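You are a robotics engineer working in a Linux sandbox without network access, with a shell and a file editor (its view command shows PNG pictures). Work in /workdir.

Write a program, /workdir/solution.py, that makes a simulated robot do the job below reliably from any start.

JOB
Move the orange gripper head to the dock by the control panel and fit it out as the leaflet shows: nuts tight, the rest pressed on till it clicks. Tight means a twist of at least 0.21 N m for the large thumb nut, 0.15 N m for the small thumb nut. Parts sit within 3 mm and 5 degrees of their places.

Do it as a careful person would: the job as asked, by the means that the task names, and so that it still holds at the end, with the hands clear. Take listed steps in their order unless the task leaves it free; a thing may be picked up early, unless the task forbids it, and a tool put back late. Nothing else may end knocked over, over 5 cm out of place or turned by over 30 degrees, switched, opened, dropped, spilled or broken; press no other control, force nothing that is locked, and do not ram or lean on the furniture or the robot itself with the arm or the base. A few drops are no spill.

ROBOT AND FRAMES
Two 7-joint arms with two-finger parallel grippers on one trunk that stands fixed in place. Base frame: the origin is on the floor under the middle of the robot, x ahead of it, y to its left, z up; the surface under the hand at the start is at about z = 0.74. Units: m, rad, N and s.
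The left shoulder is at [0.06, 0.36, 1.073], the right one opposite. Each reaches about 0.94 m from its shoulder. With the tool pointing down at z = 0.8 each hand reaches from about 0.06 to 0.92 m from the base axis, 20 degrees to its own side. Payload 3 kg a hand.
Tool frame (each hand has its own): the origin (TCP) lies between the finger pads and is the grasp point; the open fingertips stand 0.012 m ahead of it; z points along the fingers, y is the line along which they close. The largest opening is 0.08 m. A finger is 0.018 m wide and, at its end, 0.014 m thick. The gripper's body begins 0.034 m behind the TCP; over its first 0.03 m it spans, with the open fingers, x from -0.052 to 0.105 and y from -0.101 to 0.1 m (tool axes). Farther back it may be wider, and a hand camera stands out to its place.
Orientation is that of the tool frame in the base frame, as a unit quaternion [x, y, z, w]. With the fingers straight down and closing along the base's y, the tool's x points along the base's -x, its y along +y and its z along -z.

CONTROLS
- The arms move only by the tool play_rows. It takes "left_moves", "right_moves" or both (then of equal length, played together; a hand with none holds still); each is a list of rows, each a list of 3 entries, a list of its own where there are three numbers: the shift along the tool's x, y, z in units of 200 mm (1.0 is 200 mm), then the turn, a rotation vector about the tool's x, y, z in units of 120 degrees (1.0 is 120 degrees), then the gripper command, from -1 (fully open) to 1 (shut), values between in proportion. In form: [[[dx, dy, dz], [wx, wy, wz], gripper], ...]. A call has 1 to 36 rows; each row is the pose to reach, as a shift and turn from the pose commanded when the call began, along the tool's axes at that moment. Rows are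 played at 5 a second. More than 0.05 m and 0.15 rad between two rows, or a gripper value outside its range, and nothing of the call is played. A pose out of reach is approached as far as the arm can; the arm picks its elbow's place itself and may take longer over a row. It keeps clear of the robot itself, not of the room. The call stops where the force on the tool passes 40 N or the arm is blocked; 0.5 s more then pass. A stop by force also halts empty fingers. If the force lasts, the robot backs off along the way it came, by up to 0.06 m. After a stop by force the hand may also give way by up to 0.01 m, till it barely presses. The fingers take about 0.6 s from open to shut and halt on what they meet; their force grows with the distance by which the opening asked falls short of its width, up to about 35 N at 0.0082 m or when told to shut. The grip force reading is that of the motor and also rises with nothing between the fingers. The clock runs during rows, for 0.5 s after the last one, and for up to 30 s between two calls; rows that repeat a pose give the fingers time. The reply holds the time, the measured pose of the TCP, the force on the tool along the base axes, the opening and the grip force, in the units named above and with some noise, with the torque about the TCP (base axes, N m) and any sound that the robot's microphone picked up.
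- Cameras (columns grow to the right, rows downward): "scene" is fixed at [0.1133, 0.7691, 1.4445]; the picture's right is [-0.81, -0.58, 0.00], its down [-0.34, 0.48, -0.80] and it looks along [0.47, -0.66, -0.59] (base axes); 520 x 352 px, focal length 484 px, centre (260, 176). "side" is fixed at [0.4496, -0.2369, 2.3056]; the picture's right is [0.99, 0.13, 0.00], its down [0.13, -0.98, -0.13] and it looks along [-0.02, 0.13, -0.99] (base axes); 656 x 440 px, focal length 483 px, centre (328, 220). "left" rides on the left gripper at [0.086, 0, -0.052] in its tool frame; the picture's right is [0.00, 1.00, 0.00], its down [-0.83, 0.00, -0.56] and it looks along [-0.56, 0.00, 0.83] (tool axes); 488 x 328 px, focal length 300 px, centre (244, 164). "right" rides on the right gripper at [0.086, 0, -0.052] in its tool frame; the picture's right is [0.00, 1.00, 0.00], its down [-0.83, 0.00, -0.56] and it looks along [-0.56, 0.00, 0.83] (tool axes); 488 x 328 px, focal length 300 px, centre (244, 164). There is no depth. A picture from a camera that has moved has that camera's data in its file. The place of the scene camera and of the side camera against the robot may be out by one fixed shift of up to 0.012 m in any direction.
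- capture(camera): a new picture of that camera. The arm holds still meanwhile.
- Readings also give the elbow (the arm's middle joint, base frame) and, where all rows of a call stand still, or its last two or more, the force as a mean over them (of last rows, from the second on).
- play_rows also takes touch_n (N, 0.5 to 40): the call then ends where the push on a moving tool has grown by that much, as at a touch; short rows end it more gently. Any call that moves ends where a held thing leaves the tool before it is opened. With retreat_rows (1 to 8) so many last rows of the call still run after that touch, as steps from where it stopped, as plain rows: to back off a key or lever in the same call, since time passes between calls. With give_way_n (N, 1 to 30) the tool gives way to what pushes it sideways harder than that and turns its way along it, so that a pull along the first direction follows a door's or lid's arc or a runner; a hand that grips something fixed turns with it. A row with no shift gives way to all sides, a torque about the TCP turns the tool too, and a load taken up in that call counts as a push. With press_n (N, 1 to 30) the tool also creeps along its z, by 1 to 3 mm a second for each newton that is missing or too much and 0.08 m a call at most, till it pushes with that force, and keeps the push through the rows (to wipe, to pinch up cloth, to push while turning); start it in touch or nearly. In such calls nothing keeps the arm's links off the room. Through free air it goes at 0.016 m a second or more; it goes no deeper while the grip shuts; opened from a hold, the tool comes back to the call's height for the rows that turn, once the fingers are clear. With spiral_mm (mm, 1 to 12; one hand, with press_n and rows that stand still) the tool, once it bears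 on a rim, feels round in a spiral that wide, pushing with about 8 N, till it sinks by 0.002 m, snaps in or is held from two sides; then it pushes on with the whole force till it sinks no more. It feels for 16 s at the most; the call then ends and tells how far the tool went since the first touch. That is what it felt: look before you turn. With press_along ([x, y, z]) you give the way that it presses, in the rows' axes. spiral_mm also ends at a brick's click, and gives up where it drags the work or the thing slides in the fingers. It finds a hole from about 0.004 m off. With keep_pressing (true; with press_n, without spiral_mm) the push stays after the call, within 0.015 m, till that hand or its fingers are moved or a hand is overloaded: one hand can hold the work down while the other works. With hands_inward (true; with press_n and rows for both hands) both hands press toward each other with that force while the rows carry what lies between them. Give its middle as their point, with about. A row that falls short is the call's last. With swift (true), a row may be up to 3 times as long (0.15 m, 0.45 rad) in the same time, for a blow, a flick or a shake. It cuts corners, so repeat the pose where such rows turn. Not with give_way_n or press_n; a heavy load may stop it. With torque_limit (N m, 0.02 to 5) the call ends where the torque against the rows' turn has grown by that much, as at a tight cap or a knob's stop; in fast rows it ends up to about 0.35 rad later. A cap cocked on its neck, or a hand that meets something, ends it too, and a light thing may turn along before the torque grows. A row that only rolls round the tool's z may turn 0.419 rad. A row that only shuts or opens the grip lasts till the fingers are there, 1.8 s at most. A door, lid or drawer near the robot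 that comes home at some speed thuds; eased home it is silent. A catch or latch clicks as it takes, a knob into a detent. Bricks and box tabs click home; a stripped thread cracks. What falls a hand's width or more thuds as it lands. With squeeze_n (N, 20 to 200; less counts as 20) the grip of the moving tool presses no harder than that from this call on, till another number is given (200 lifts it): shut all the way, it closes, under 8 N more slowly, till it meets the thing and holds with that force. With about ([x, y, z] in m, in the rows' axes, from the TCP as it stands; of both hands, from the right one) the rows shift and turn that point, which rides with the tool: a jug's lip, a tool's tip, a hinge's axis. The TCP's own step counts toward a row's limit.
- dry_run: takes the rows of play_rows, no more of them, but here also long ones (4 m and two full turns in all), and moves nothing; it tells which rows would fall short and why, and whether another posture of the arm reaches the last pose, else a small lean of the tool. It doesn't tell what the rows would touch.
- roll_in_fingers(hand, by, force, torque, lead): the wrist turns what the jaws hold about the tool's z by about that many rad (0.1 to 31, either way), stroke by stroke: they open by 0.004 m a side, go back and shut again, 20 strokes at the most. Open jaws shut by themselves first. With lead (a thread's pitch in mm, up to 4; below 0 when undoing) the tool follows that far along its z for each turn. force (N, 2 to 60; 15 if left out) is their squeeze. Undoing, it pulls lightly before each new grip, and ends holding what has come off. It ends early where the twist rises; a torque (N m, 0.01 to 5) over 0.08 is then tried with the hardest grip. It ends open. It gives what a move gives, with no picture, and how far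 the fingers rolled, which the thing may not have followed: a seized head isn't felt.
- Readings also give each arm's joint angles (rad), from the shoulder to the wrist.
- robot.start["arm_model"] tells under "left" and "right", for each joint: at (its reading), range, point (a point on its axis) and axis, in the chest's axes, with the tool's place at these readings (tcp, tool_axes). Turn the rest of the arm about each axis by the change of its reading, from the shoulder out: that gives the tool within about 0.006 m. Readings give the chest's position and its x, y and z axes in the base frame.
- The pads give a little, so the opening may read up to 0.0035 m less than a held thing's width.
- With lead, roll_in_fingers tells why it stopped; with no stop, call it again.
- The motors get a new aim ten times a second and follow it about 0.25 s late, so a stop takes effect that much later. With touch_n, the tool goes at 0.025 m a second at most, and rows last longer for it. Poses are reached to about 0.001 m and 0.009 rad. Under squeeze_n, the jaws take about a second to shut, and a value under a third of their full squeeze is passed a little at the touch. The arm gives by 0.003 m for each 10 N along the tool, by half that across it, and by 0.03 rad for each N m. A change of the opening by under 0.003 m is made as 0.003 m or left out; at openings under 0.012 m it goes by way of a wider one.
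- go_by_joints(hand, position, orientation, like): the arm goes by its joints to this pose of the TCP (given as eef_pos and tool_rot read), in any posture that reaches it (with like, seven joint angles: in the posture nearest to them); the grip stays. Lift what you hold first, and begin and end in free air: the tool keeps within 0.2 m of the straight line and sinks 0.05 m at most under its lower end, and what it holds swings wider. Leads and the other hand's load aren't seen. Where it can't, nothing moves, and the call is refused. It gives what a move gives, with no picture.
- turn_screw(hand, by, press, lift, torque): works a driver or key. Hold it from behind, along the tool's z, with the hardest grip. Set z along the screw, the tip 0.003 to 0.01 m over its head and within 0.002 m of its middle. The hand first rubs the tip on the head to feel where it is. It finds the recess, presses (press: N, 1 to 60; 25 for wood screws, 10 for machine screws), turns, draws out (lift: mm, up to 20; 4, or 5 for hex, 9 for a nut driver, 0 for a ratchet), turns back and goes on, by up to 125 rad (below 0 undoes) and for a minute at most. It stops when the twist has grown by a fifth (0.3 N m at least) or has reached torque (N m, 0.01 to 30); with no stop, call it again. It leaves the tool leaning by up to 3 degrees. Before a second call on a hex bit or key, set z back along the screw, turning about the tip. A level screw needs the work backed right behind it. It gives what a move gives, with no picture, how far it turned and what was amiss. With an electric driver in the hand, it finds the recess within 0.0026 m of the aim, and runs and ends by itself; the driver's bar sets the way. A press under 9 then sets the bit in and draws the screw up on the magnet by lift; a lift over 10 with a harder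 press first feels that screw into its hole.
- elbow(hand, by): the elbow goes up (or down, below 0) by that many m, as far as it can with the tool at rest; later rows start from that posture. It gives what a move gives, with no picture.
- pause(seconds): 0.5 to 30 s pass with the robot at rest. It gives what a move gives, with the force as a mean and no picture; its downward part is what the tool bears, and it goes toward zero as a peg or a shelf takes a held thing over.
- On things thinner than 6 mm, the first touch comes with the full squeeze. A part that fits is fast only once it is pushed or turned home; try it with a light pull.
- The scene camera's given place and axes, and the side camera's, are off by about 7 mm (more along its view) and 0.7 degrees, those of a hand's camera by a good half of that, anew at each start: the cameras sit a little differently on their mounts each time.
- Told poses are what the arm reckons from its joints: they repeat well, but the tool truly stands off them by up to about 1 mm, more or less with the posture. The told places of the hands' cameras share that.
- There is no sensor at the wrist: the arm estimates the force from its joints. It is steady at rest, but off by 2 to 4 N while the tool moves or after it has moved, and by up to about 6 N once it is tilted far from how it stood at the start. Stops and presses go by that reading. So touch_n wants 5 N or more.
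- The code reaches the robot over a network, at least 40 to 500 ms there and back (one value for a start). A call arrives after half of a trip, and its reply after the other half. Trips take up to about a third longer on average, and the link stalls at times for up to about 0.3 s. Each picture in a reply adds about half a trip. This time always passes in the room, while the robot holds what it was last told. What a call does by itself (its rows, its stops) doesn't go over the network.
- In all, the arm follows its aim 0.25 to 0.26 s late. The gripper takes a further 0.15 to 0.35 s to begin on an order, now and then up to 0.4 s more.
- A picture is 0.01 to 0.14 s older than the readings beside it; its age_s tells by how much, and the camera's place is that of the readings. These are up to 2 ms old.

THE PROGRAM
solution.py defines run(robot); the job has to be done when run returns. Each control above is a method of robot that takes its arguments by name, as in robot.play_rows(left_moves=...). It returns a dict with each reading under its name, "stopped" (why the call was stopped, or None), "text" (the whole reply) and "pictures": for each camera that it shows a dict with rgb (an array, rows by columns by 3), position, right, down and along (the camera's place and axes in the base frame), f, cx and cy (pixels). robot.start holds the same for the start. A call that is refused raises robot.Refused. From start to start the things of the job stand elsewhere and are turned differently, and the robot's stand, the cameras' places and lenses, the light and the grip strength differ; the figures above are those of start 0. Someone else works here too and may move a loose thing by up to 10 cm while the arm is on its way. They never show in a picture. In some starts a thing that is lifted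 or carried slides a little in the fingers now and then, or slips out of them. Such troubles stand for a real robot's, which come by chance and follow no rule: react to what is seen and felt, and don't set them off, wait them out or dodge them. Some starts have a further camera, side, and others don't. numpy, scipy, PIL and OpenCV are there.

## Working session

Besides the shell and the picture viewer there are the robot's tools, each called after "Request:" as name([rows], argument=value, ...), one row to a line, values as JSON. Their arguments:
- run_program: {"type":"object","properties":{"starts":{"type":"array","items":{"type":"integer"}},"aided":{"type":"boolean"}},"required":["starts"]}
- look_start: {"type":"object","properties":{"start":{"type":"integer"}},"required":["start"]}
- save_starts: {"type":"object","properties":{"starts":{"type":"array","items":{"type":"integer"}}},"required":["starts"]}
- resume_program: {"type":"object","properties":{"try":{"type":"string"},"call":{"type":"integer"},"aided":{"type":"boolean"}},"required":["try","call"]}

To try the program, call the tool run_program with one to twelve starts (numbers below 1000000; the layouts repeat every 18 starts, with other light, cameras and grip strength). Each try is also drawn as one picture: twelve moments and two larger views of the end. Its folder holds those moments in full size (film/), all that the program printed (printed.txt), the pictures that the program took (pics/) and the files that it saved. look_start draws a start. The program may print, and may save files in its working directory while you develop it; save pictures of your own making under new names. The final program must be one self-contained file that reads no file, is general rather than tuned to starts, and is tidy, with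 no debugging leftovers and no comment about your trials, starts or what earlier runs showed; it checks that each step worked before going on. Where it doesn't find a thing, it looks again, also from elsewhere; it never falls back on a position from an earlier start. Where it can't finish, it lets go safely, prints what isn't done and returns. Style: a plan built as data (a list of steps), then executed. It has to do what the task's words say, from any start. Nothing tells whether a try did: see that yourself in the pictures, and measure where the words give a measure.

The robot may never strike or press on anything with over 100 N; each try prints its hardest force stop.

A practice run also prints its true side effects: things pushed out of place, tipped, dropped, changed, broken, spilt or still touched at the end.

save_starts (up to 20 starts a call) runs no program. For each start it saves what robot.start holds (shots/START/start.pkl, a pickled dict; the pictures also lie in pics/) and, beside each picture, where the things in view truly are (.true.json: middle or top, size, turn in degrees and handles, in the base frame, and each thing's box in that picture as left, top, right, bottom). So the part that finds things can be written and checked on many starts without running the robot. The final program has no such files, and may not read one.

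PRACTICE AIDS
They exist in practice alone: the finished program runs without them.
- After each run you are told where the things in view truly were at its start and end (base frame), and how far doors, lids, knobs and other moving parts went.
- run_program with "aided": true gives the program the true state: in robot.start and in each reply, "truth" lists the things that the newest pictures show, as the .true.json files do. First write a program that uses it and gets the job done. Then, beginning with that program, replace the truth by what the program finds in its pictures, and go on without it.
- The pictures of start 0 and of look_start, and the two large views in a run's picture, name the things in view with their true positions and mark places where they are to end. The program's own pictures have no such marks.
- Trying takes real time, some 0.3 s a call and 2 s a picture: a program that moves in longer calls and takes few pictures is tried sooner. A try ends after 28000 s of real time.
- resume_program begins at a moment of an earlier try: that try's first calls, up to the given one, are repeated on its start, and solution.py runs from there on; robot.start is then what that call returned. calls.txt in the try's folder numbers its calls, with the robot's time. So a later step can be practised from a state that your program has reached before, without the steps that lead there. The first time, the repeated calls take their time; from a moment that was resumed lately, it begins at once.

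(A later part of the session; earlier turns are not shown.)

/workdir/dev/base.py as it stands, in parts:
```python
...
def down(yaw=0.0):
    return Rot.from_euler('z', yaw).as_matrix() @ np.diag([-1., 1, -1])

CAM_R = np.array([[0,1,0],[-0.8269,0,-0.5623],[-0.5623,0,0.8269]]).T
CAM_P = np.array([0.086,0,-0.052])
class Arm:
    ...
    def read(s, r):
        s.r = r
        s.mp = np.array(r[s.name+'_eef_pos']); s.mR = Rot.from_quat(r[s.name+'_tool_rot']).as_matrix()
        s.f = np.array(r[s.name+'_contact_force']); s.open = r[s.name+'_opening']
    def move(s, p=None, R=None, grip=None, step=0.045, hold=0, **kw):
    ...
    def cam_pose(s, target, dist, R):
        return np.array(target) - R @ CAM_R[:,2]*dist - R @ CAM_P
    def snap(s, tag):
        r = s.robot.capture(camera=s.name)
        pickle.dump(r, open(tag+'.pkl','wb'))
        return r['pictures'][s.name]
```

Request:
run_program(starts=[3], aided=true)

```text
start 3: the program ran to its end; ended at 26 s after 24 calls; force stops 0; side effects: none; picture: runs/003_start3/film.png
truly, at the start (base frame, m): orange gripper head middle [0.466, 0.522, 0.794], turned 63.0 degrees; gripper finger middle [0.594, -0.067, 0.754], turned -9.0 degrees; gripper finger middle [0.422, -0.07, 0.754], turned -73.0 degrees; large thumb nut middle [0.331, 0.004, 0.75], turned -1.0 degrees; large thumb nut middle [0.397, -0.163, 0.75], turned 119.0 degrees; small thumb nut middle [0.457, -0.005, 0.749], turned -100.0 degrees; small thumb nut middle [0.531, -0.137, 0.749], turned -160.0 degrees; yellow part pusher middle [0.412, 0.256, 0.76], turned 28.0 degrees; black finger tip middle [0.375, -0.265, 0.757], turned -125.0 degrees; black finger tip middle [0.327, -0.24, 0.757], turned 21.0 degrees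; black finger tip middle [0.487, -0.328, 0.757], turned 104.0 degrees; black finger tip middle [0.537, -0.253, 0.757], turned -64.0 degrees; blue air coupling middle [0.621, -0.211, 0.757], turned 61.0 degrees; blue air coupling middle [0.628, 0.063, 0.757], turned 141.0 degrees; notebook middle [0.8, -0.2, 0.746], turned -82.0 degrees; leaflet middle [0.801, 0.457, 0.873], turned -91.0 degrees
truly, at the end (base frame, m): orange gripper head middle [0.466, 0.522, 0.794], turned 63.0 degrees; gripper finger middle [0.594, -0.067, 0.754], turned -9.0 degrees; gripper finger middle [0.422, -0.07, 0.754], turned -73.0 degrees; large thumb nut middle [0.331, 0.004, 0.75], turned -1.0 degrees; large thumb nut middle [0.397, -0.163, 0.75], turned 119.0 degrees; small thumb nut middle [0.457, -0.005, 0.749], turned -100.0 degrees; small thumb nut middle [0.531, -0.137, 0.749], turned -160.0 degrees; yellow part pusher middle [0.412, 0.256, 0.76], turned 28.0 degrees; black finger tip middle [0.375, -0.265, 0.757], turned -125.0 degrees; black finger tip middle [0.327, -0.24, 0.757], turned 21.0 degrees; black finger tip middle [0.487, -0.328, 0.757], turned 104.0 degrees; black finger tip middle [0.537, -0.253, 0.757], turned -64.0 degrees; blue air coupling middle [0.621, -0.211, 0.757], turned 61.0 degrees; blue air coupling middle [0.628, 0.063, 0.757], turned 141.0 degrees; notebook middle [0.8, -0.2, 0.746], turned -82.0 degrees; two-way radio middle [0.85, -0.36, 0.832], turned -105.0 degrees
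t: 1.5
left_eef_pos: [0.5001, 0.3507, 1.0999]
left_tool_rot: [0.0, 1.0, -0.001, 0.002]
left_contact_force: [-0.6, 1.1, -0.5]
left_torque: [-0.13, -0.11, 0.01]
left_opening: 0.08
left_grasp_force: 0.1
left_joint angles: [0.031, -0.351, -0.01, 2.368, -0.002, 1.119, 0.023]
left_elbow: [0.0292, 0.362, 1.398]
right_eef_pos: [0.5929, -0.1761, 1.0438]
right_tool_rot: [0.0, 1.0, 0.001, -0.001]
right_contact_force: [0.3, -1.2, -0.1]
right_torque: [0.02, 0.02, -0.01]
right_opening: 0.08
right_grasp_force: 0.1
right_joint angles: [0.244, 0.073, 0.091, 2.049, -0.005, 1.021, 0.337]
right_elbow: [0.1601, -0.327, 1.382]
left joints allow a turn about the tool's z of: [3.84, -2.094]
chest position: [0.0002, 0.0, 1.0731]
chest axes: [[1.0, 0.0001, -0.0003], [-0.0001, 1.0, 0.0], [0.0003, 0.0, 1.0]]
dict_keys(['stopped', 'text', 't', 'left_eef_pos', 'left_tool_rot', 'left_contact_force', 'left_torque', 'left_opening', 'left_grasp_force', 'left_joint angles', 'left_elbow', 'right_eef_pos', 'right_tool_rot', 'right_contact_force', 'right_torque', 'right_opening', 'right_grasp_force', 'right_joint angles', 'right_elbow', "left joints allow a turn about the tool's z of", 'chest position', 'chest axes', 'truth', 'pictures']) dict_keys([])
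[0.831   0.617   0.92496] [0.7915 0.6173 1.0055] [0.79161899 0.617      1.00487433] 5.3
[0.831   0.537   0.92496] [0.7911 0.5374 1.0043] [0.79161899 0.537      1.00487433] 6.8
[0.831   0.457   0.92496] [0.7922 0.4581 1.0055] [0.79161899 0.457      1.00487433] 8.3
[0.831   0.377   0.92496] [0.7914 0.3777 1.0049] [0.79161899 0.377      1.00487433] 10.6
[0.831   0.297   0.92496] [0.7919 0.2975 1.0048] [0.79161899 0.297      1.00487433] 12.3
[0.771   0.617   0.82104] [0.7326 0.6165 0.9012] [0.73161899 0.617      0.90095433] 15.8
[0.771   0.537   0.82104] [0.7313 0.5372 0.9013] [0.73161899 0.537      0.90095433] 17.3
[0.771   0.457   0.82104] [0.7321 0.4574 0.9014] [0.73161899 0.457      0.90095433] 18.8
[0.771   0.377   0.82104] [0.7318 0.3779 0.9012] [0.73161899 0.377      0.90095433] 21.1
[0.771   0.297   0.82104] [0.7318 0.2972 0.9015] [0.73161899 0.297      0.90095433] 22.7
```

```bash
cd /workdir; ls -R runs/003_start3 | head -60; ls; cat runs/003_start3/calls.txt | head
```

```text
runs/003_start3:
a0.pkl
a1.pkl
a10.pkl
a2.pkl
a3.pkl
a4.pkl
a5.pkl
a6.pkl
a7.pkl
a8.pkl
a9.pkl
calls.txt
film
film.png
pics
printed.txt
solution.py

runs/003_start3/film:
00_0s.png
01_5s.png
02_5s.png
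03_11s.png
04_11s.png
05_16s.png
06_16s.png
07_21s.png
08_21s.png
09_26s.png
10_26s.png
11_26s.png

runs/003_start3/pics:
000_left.json
000_left.png
000_right.json
000_right.png
000_scene.json
000_scene.png
000_side.json
000_side.png
003_left.json
003_left.png
006_left.json
006_left.png
008_left.json
008_left.png
010_left.json
010_left.png
013_left.json
013_left.png
015_left.json
015_left.png
018_left.json
018_left.png
020_left.json
020_left.png
022_left.json
022_left.png
dev
pics
runs
shots
solution.py
start0
tmp
1 1.5 s play_rows
2 2.8 s play_rows
3 3.0 s capture
4 5.3 s play_rows
5 5.5 s capture
6 6.8 s play_rows
7 7.1 s capture
8 8.3 s play_rows
9 8.6 s capture
10 10.6 s play_rows
```

```bash
cd /workdir; cat > dev/mont.py <<'E'
import pickle,sys,numpy as np,cv2
from PIL import Image
def load(f):
    r=pickle.load(open(f,'rb')); return list(r['pictures'].values())[0]
def mont(ims,cols,out,scale=1,flip=False):
    ims=[np.ascontiguousarray(i[::-1,::-1]) if flip else i for i in ims]
    ims=[cv2.resize(i,None,fx=scale,fy=scale,interpolation=cv2.INTER_CUBIC) for i in ims]
    h=max(i.shape[0] for i in ims); w=max(i.shape[1] for i in ims)
    rows=(len(ims)+cols-1)//cols
    W=np.zeros((h*rows,w*cols,3),np.uint8)
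    for k,i in enumerate(ims): W[h*(k//cols):h*(k//cols)+i.shape[0], w*(k%cols):w*(k%cols)+i.shape[1]]=i
    Image.fromarray(W).save(out)
E
python3 -c "
import sys; sys.path.insert(0,'dev')
from mont import *
d='runs/003_start3/'
mont([load(d+f'a{i}.pkl')['rgb'] for i in (1,2,3,4,5,0)],2,'tmp/a.png',1.7,True)
mont([load(d+f'a{i}.pkl')['rgb'] for i in (6,7,8,9,10)],2,'tmp/b.png',1.7,True)
"
```

```text
(no output)
```

View /workdir/tmp/a.png

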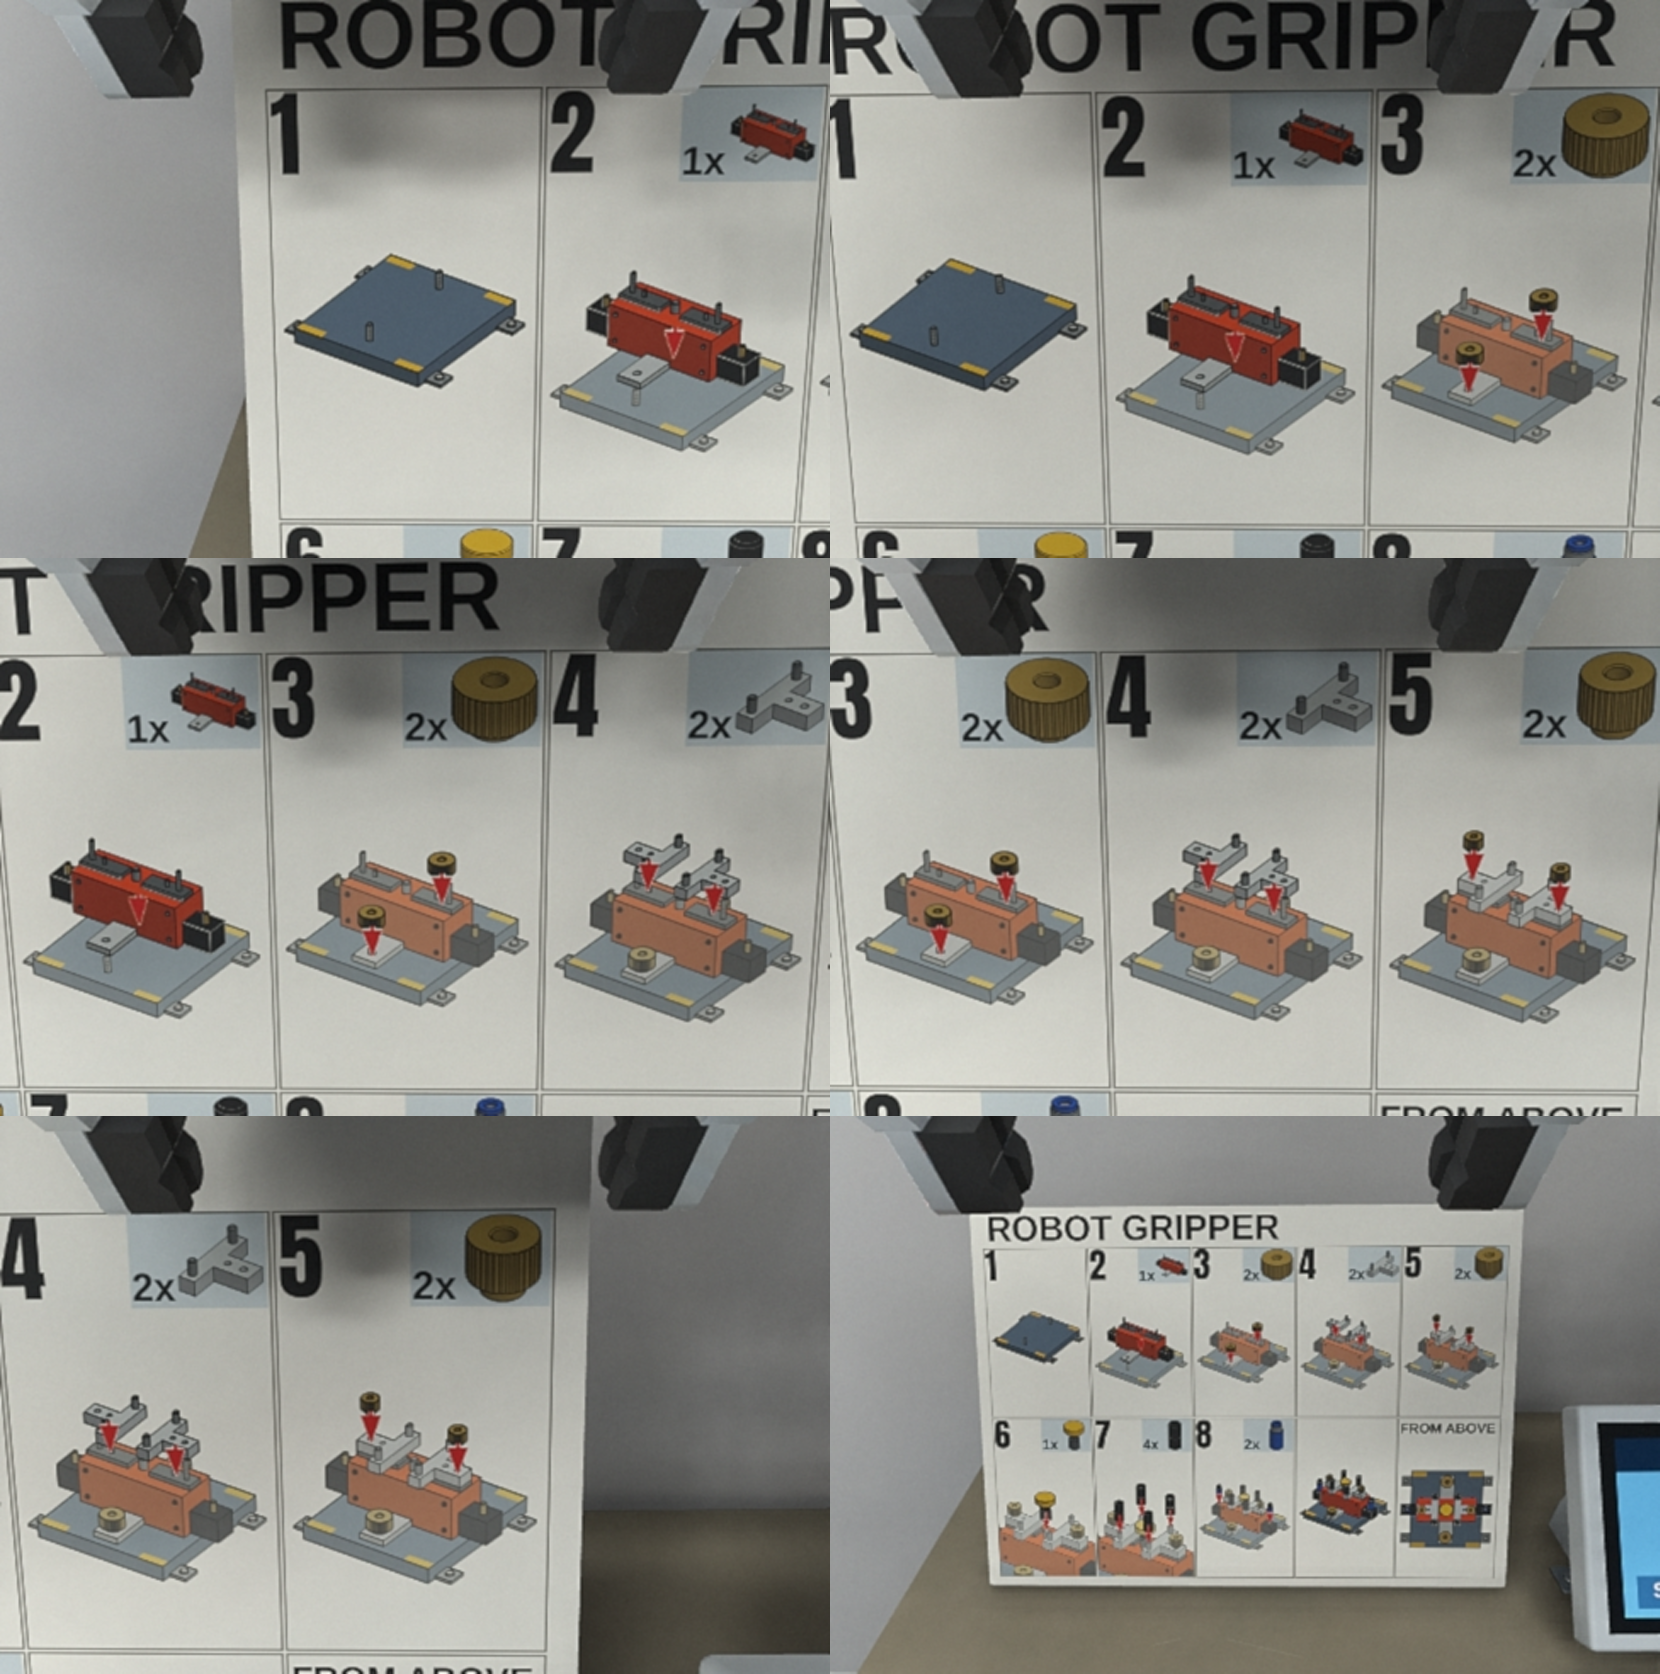

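View /workdir/tmp/b.png

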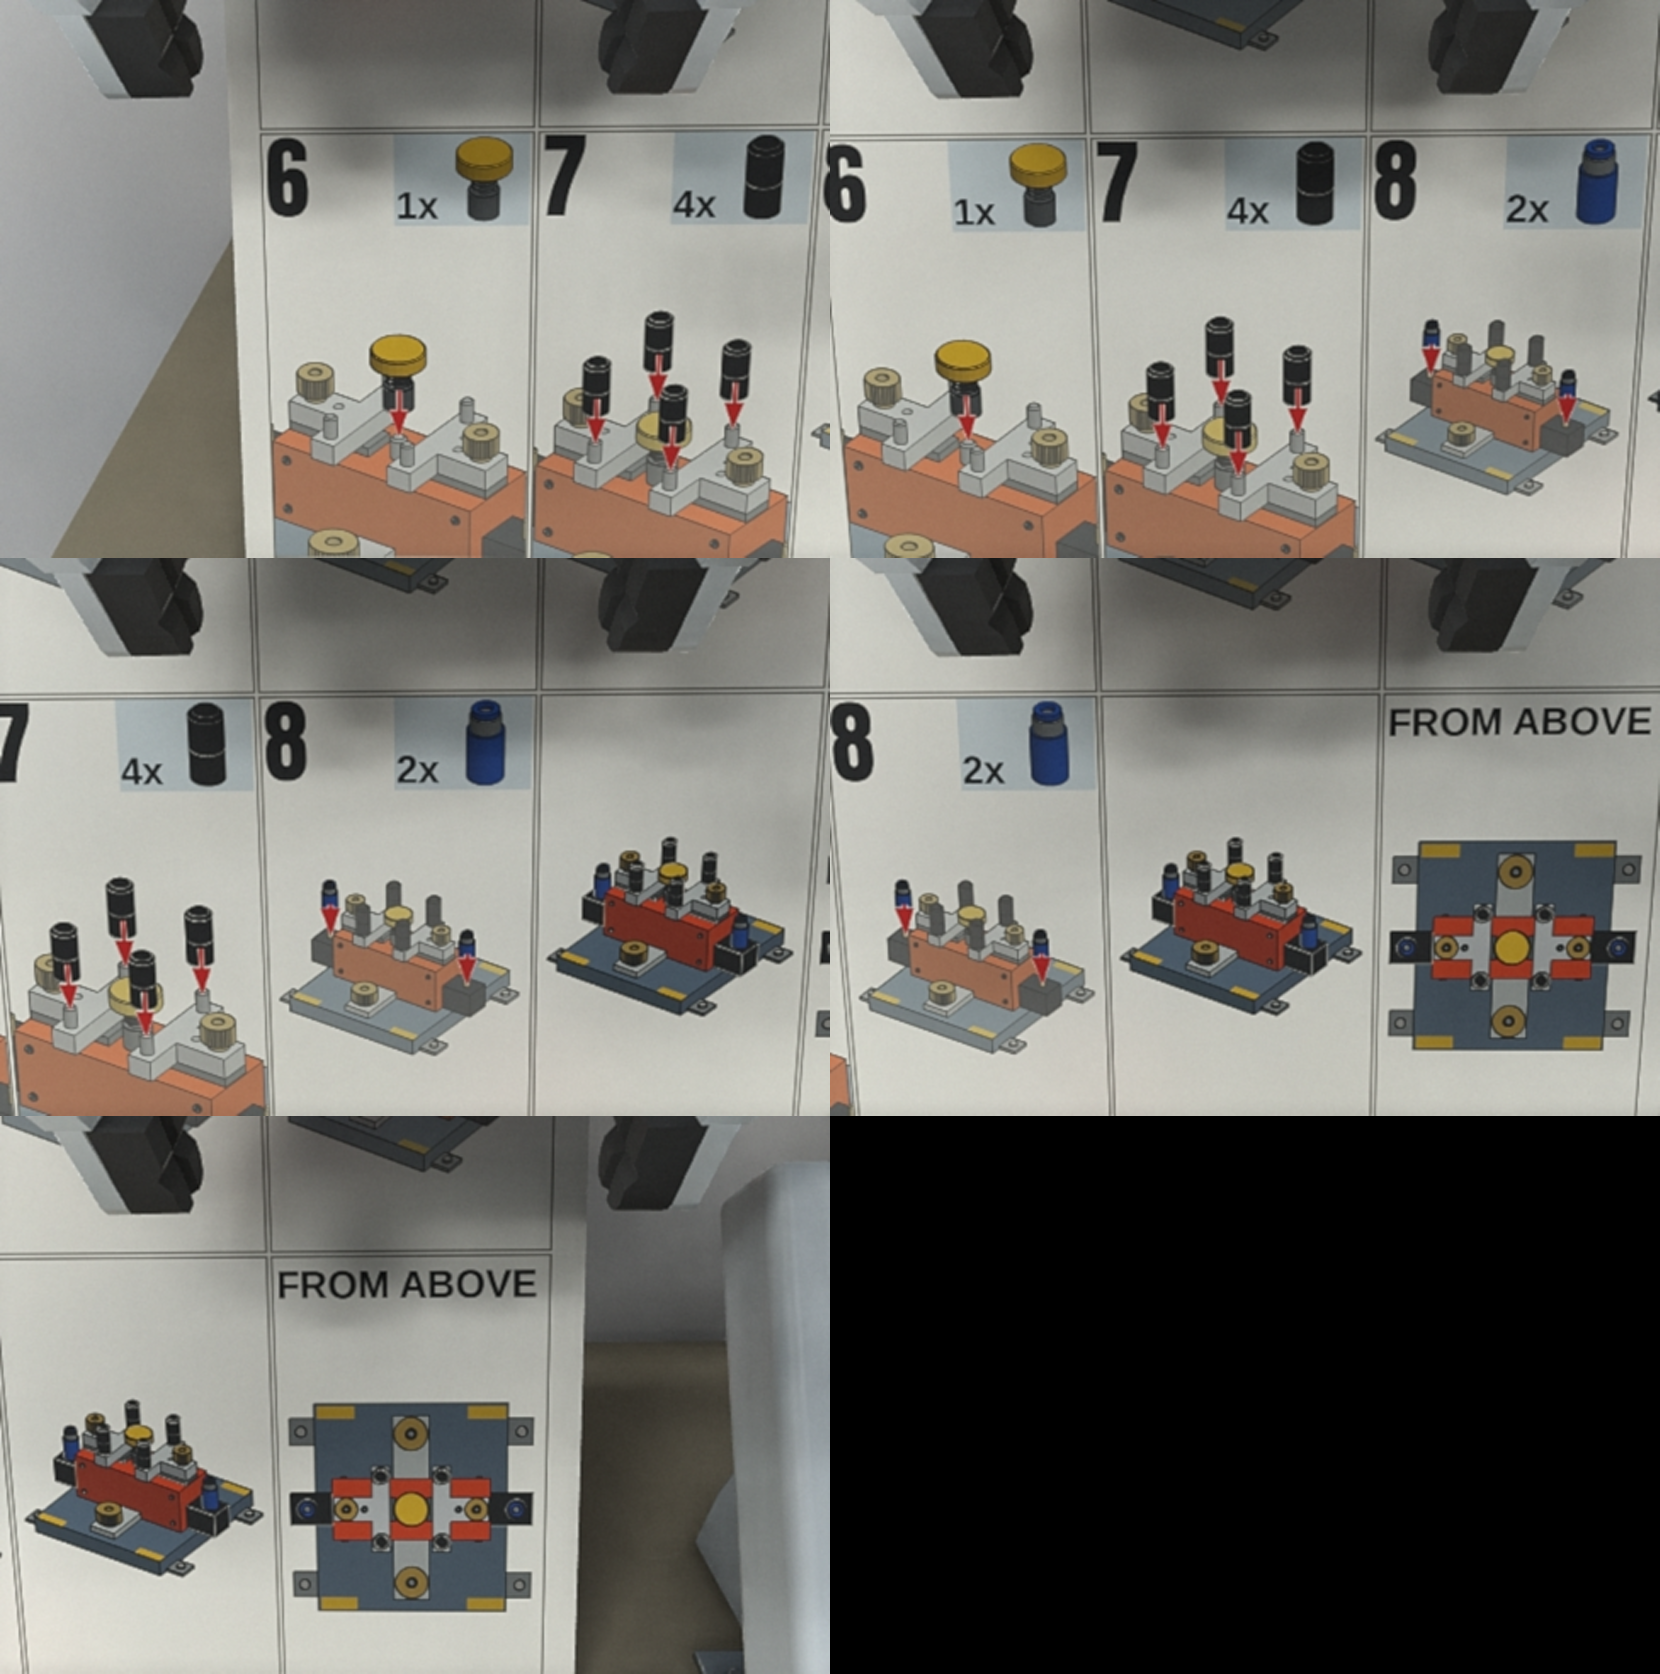

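```bash
cd /workdir; cat >> dev/mont.py <<'E'
def ray(p,u,v):
    d=np.array(p['along'])+np.array(p['right'])*(u-p['cx'])/p['f']+np.array(p['down'])*(v-p['cy'])/p['f']
    return d
def hit(p,u,v,z):
    d=ray(p,u,v); o=np.array(p['position']); return o+d*(z-o[2])/d[2]
def proj(p,X):
    d=np.asarray(X)-np.array(p['position'])
    z=d@np.array(p['along'])
    return np.stack([p['cx']+p['f']*(d@np.array(p['right']))/z, p['cy']+p['f']*(d@np.array(p['down']))/z],-1)
E
python3 -c "
import sys; sys.path.insert(0,'dev')
from mont import *
for s in range(18):
    d=pickle.load(open(f'shots/{s}/start.pkl','rb'))
    c={0:(322,184),1:(810-520,151),2:(1308-1040,190),3:(286,179),4:(777-520,521-352),5:(1340-1040,504-352),6:(274,893-704),7:(797-520,889-704),8:(1298-1040,877-704),9:(270,154),10:(790-520,175),11:(1355-1040,202),12:(260,511-352),13:(840-520,576-352),14:(1343-1040,526-352),15:(323,895-704),16:(793-520,897-704),17:(1330-1040,864-704)}[s]
    print(s,hit(d['pictures']['scene'],*c,0.76).round(3))
"
cat > dev/e2.py <<'E'
def run(robot):
    L = Arm(robot,'left'); Rr = Arm(robot,'right')
    c = np.array([0.466,0.522,0.81])
    k=0
    for yaw in (-1.2,-0.47,0.3,1.1):
        for tilt,dist in ((0,0.22),(0.597,0.2)):
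            R = down(yaw) @ Rot.from_euler('y', tilt).as_matrix()
            p=L.cam_pose(c,dist,R)
            L.move(p,R); print(k,p,L.mp); L.snap(f'h{k}'); k+=1
    L.move([0.45,0.45,1.05], down(0))
    c = np.array([0.49,0.13,0.76]); k=0
    for yaw in (-1.2,0,1.2):
        for tilt,dist in ((0,0.22),(0.597,0.22)):
            R = down(yaw) @ Rot.from_euler('y', tilt).as_matrix()
            p=Rr.cam_pose(c,dist,R)
            Rr.move(p,R); print(k,p,Rr.mp); Rr.snap(f'd{k}'); k+=1
    k=0
    for c in ([0.422,-0.07,0.755],[0.457,-0.005,0.75],[0.397,-0.163,0.75],[0.412,0.256,0.76],[0.537,-0.253,0.757],[0.621,-0.211,0.757]):
        for tilt,dist in ((0.597,0.15),(0,0.14),(-0.3,0.16)):
            R = down(0) @ Rot.from_euler('y', tilt).as_matrix()
            p=Rr.cam_pose(c,dist,R)
            if tilt>0: Rr.move(Rr.p*[1,1,0]+[0,0,0.92]); Rr.move(p*[1,1,0]+[0,0,0.92],R)
            Rr.move(p,R); print(k,p,Rr.mp); Rr.snap(f'p{k}'); k+=1
E
cat dev/base.py dev/e2.py > solution.py
python3 -c "
exec(open('dev/base.py').read())
R = down(0) @ Rot.from_euler('y', 0.597).as_matrix(); print(R@CAM_R[:,2], -R@CAM_P)"
```

```text
0 [ 0.516 -0.045  0.76 ]
1 [0.525 0.036 0.76 ]
2 [0.631 0.148 0.76 ]
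3 [0.508 0.131 0.76 ]
4 [0.568 0.008 0.76 ]
5 [0.596 0.097 0.76 ]
6 [0.519 0.12  0.76 ]
7 [0.659 0.142 0.76 ]
8 [0.658 0.061 0.76 ]
9 [ 0.474 -0.019  0.76 ]
10 [0.534 0.017 0.76 ]
11 [0.592 0.089 0.76 ]
12 [ 0.571 -0.052  0.76 ]
13 [0.553 0.021 0.76 ]
14 [0.601 0.021 0.76 ]
15 [0.571 0.04  0.76 ]
16 [0.688 0.165 0.76 ]
17 [ 0.576 -0.052  0.76 ]
[ 1.83268637e-04  0.00000000e+00 -9.99972433e-01] [ 0.0418917   0.         -0.09135144]
```

Request:
run_program(starts=[3], aided=true)

```text
start 3: the program ran to its end; ended at 99 s after 77 calls; force stops 0; side effects: none; picture: runs/004_start3/film.png
truly, at the start (base frame, m): orange gripper head middle [0.466, 0.522, 0.794], turned 63.0 degrees; gripper finger middle [0.594, -0.067, 0.754], turned -9.0 degrees; gripper finger middle [0.422, -0.07, 0.754], turned -73.0 degrees; large thumb nut middle [0.331, 0.004, 0.75], turned -1.0 degrees; large thumb nut middle [0.397, -0.163, 0.75], turned 119.0 degrees; small thumb nut middle [0.457, -0.005, 0.749], turned -100.0 degrees; small thumb nut middle [0.531, -0.137, 0.749], turned -160.0 degrees; yellow part pusher middle [0.412, 0.256, 0.76], turned 28.0 degrees; black finger tip middle [0.375, -0.265, 0.757], turned -125.0 degrees; black finger tip middle [0.327, -0.24, 0.757], turned 21.0 degrees; black finger tip middle [0.487, -0.328, 0.757], turned 104.0 degrees; black finger tip middle [0.537, -0.253, 0.757], turned -64.0 degrees; blue air coupling middle [0.621, -0.211, 0.757], turned 61.0 degrees; blue air coupling middle [0.628, 0.063, 0.757], turned 141.0 degrees; notebook middle [0.8, -0.2, 0.746], turned -82.0 degrees; leaflet middle [0.801, 0.457, 0.873], turned -91.0 degrees
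truly, at the end (base frame, m): orange gripper head middle [0.466, 0.522, 0.794], turned 63.0 degrees; gripper finger middle [0.594, -0.067, 0.754], turned -9.0 degrees; gripper finger middle [0.422, -0.07, 0.754], turned -73.0 degrees; large thumb nut middle [0.331, 0.004, 0.75], turned -1.0 degrees; large thumb nut middle [0.397, -0.163, 0.75], turned 119.0 degrees; small thumb nut middle [0.457, -0.005, 0.749], turned -100.0 degrees; small thumb nut middle [0.531, -0.137, 0.749], turned -160.0 degrees; yellow part pusher middle [0.412, 0.256, 0.76], turned 28.0 degrees; black finger tip middle [0.375, -0.265, 0.757], turned -125.0 degrees; black finger tip middle [0.327, -0.24, 0.757], turned 21.0 degrees; black finger tip middle [0.487, -0.328, 0.757], turned 104.0 degrees; black finger tip middle [0.537, -0.253, 0.757], turned -64.0 degrees; blue air coupling middle [0.621, -0.211, 0.757], turned 61.0 degrees; blue air coupling middle [0.628, 0.063, 0.757], turned 141.0 degrees; notebook middle [0.8, -0.2, 0.746], turned -82.0 degrees; two-way radio middle [0.85, -0.36, 0.832], turned -105.0 degrees
0 [0.45233694 0.55714347 0.939918  ] [0.4524 0.5569 0.9399]
1 [0.4811665  0.48298946 0.91864305] [0.481  0.4837 0.9183]
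2 [0.43238253 0.53907653 0.939918  ] [0.4323 0.5388 0.9398]
3 [0.50331663 0.50304443 0.91864305] [0.5031 0.5038 0.9183]
4 [0.42997808 0.51085712 0.939918  ] [0.4304 0.511  0.9395]
5 [0.50598565 0.53436901 0.91864305] [0.5058 0.5341 0.9181]
6 [0.4488967  0.48839614 0.939918  ] [0.4496 0.4882 0.9396]
7 [0.48498529 0.55930152 0.91864305] [0.4855 0.5587 0.918 ]
0 [0.47633694 0.16514347 0.889918  ] [0.477  0.1644 0.8894]
1 [0.50516517 0.09099288 0.88864249] [0.5055 0.0907 0.888 ]
2 [0.452294 0.13     0.889918] [0.4526 0.1296 0.8892]
3 [0.53185138 0.13       0.88864249] [0.5322 0.1296 0.8886]
4 [0.47633694 0.09485653 0.889918  ] [0.4767 0.0944 0.8895]
5 [0.50516517 0.16900712 0.88864249] [0.5041 0.1651 0.8877]
0 [ 0.46386421 -0.07        0.81364442] [ 0.4632 -0.0723  0.8065]
1 [ 0.429278 -0.07      0.818766] [ 0.4294 -0.0719  0.8113]
2 [ 0.39447777 -0.07        0.83054472] [ 0.3933 -0.0728  0.8221]
3 [ 0.49886421 -0.005       0.80864442] [ 0.4988 -0.0072  0.8038]
4 [ 0.464278 -0.005     0.813766] [ 0.4639 -0.0072  0.8078]
5 [ 0.42947777 -0.005       0.82554472] [ 0.4291 -0.0071  0.8197]
6 [ 0.43886421 -0.163       0.80864442] [ 0.4379 -0.1646  0.7987]
7 [ 0.404278 -0.163     0.813766] [ 0.404 -0.165  0.803]
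8 [ 0.36947777 -0.163       0.82554472] [ 0.3685 -0.1655  0.8146]
9 [0.45386421 0.256      0.81864442] [0.4527 0.2541 0.8204]
10 [0.419278 0.256    0.823766] [0.418  0.254  0.8247]
11 [0.38447777 0.256      0.83554472] [0.3839 0.2531 0.8357]
12 [ 0.57886421 -0.253       0.81564442] [ 0.5783 -0.2551  0.8047]
13 [ 0.544278 -0.253     0.820766] [ 0.5436 -0.2548  0.8095]
14 [ 0.50947777 -0.253       0.83254472] [ 0.5089 -0.2552  0.8208]
15 [ 0.66286421 -0.211       0.81564442] [ 0.6619 -0.2122  0.807 ]
16 [ 0.628278 -0.211     0.820766] [ 0.6283 -0.2134  0.8117]
17 [ 0.59347777 -0.211       0.83254472] [ 0.5921 -0.2131  0.8228]
```

```bash
cd /workdir; python3 -c "
import sys; sys.path.insert(0,'dev')
from mont import *
d='runs/004_start3/'
mont([load(d+f'h{i}.pkl')['rgb'] for i in range(8)],3,'tmp/a.png',1.3,True)
mont([load(d+f'd{i}.pkl')['rgb'] for i in range(6)],3,'tmp/b.png',1.2,True)
mont([load(d+f'p{i}.pkl')['rgb'][64:264,124:364] for i in range(18)],6,'tmp/c.png',1.35,True)
print(pickle.load(open(d+'d5.pkl','rb'))['text'])
"
```

```text
taken
```

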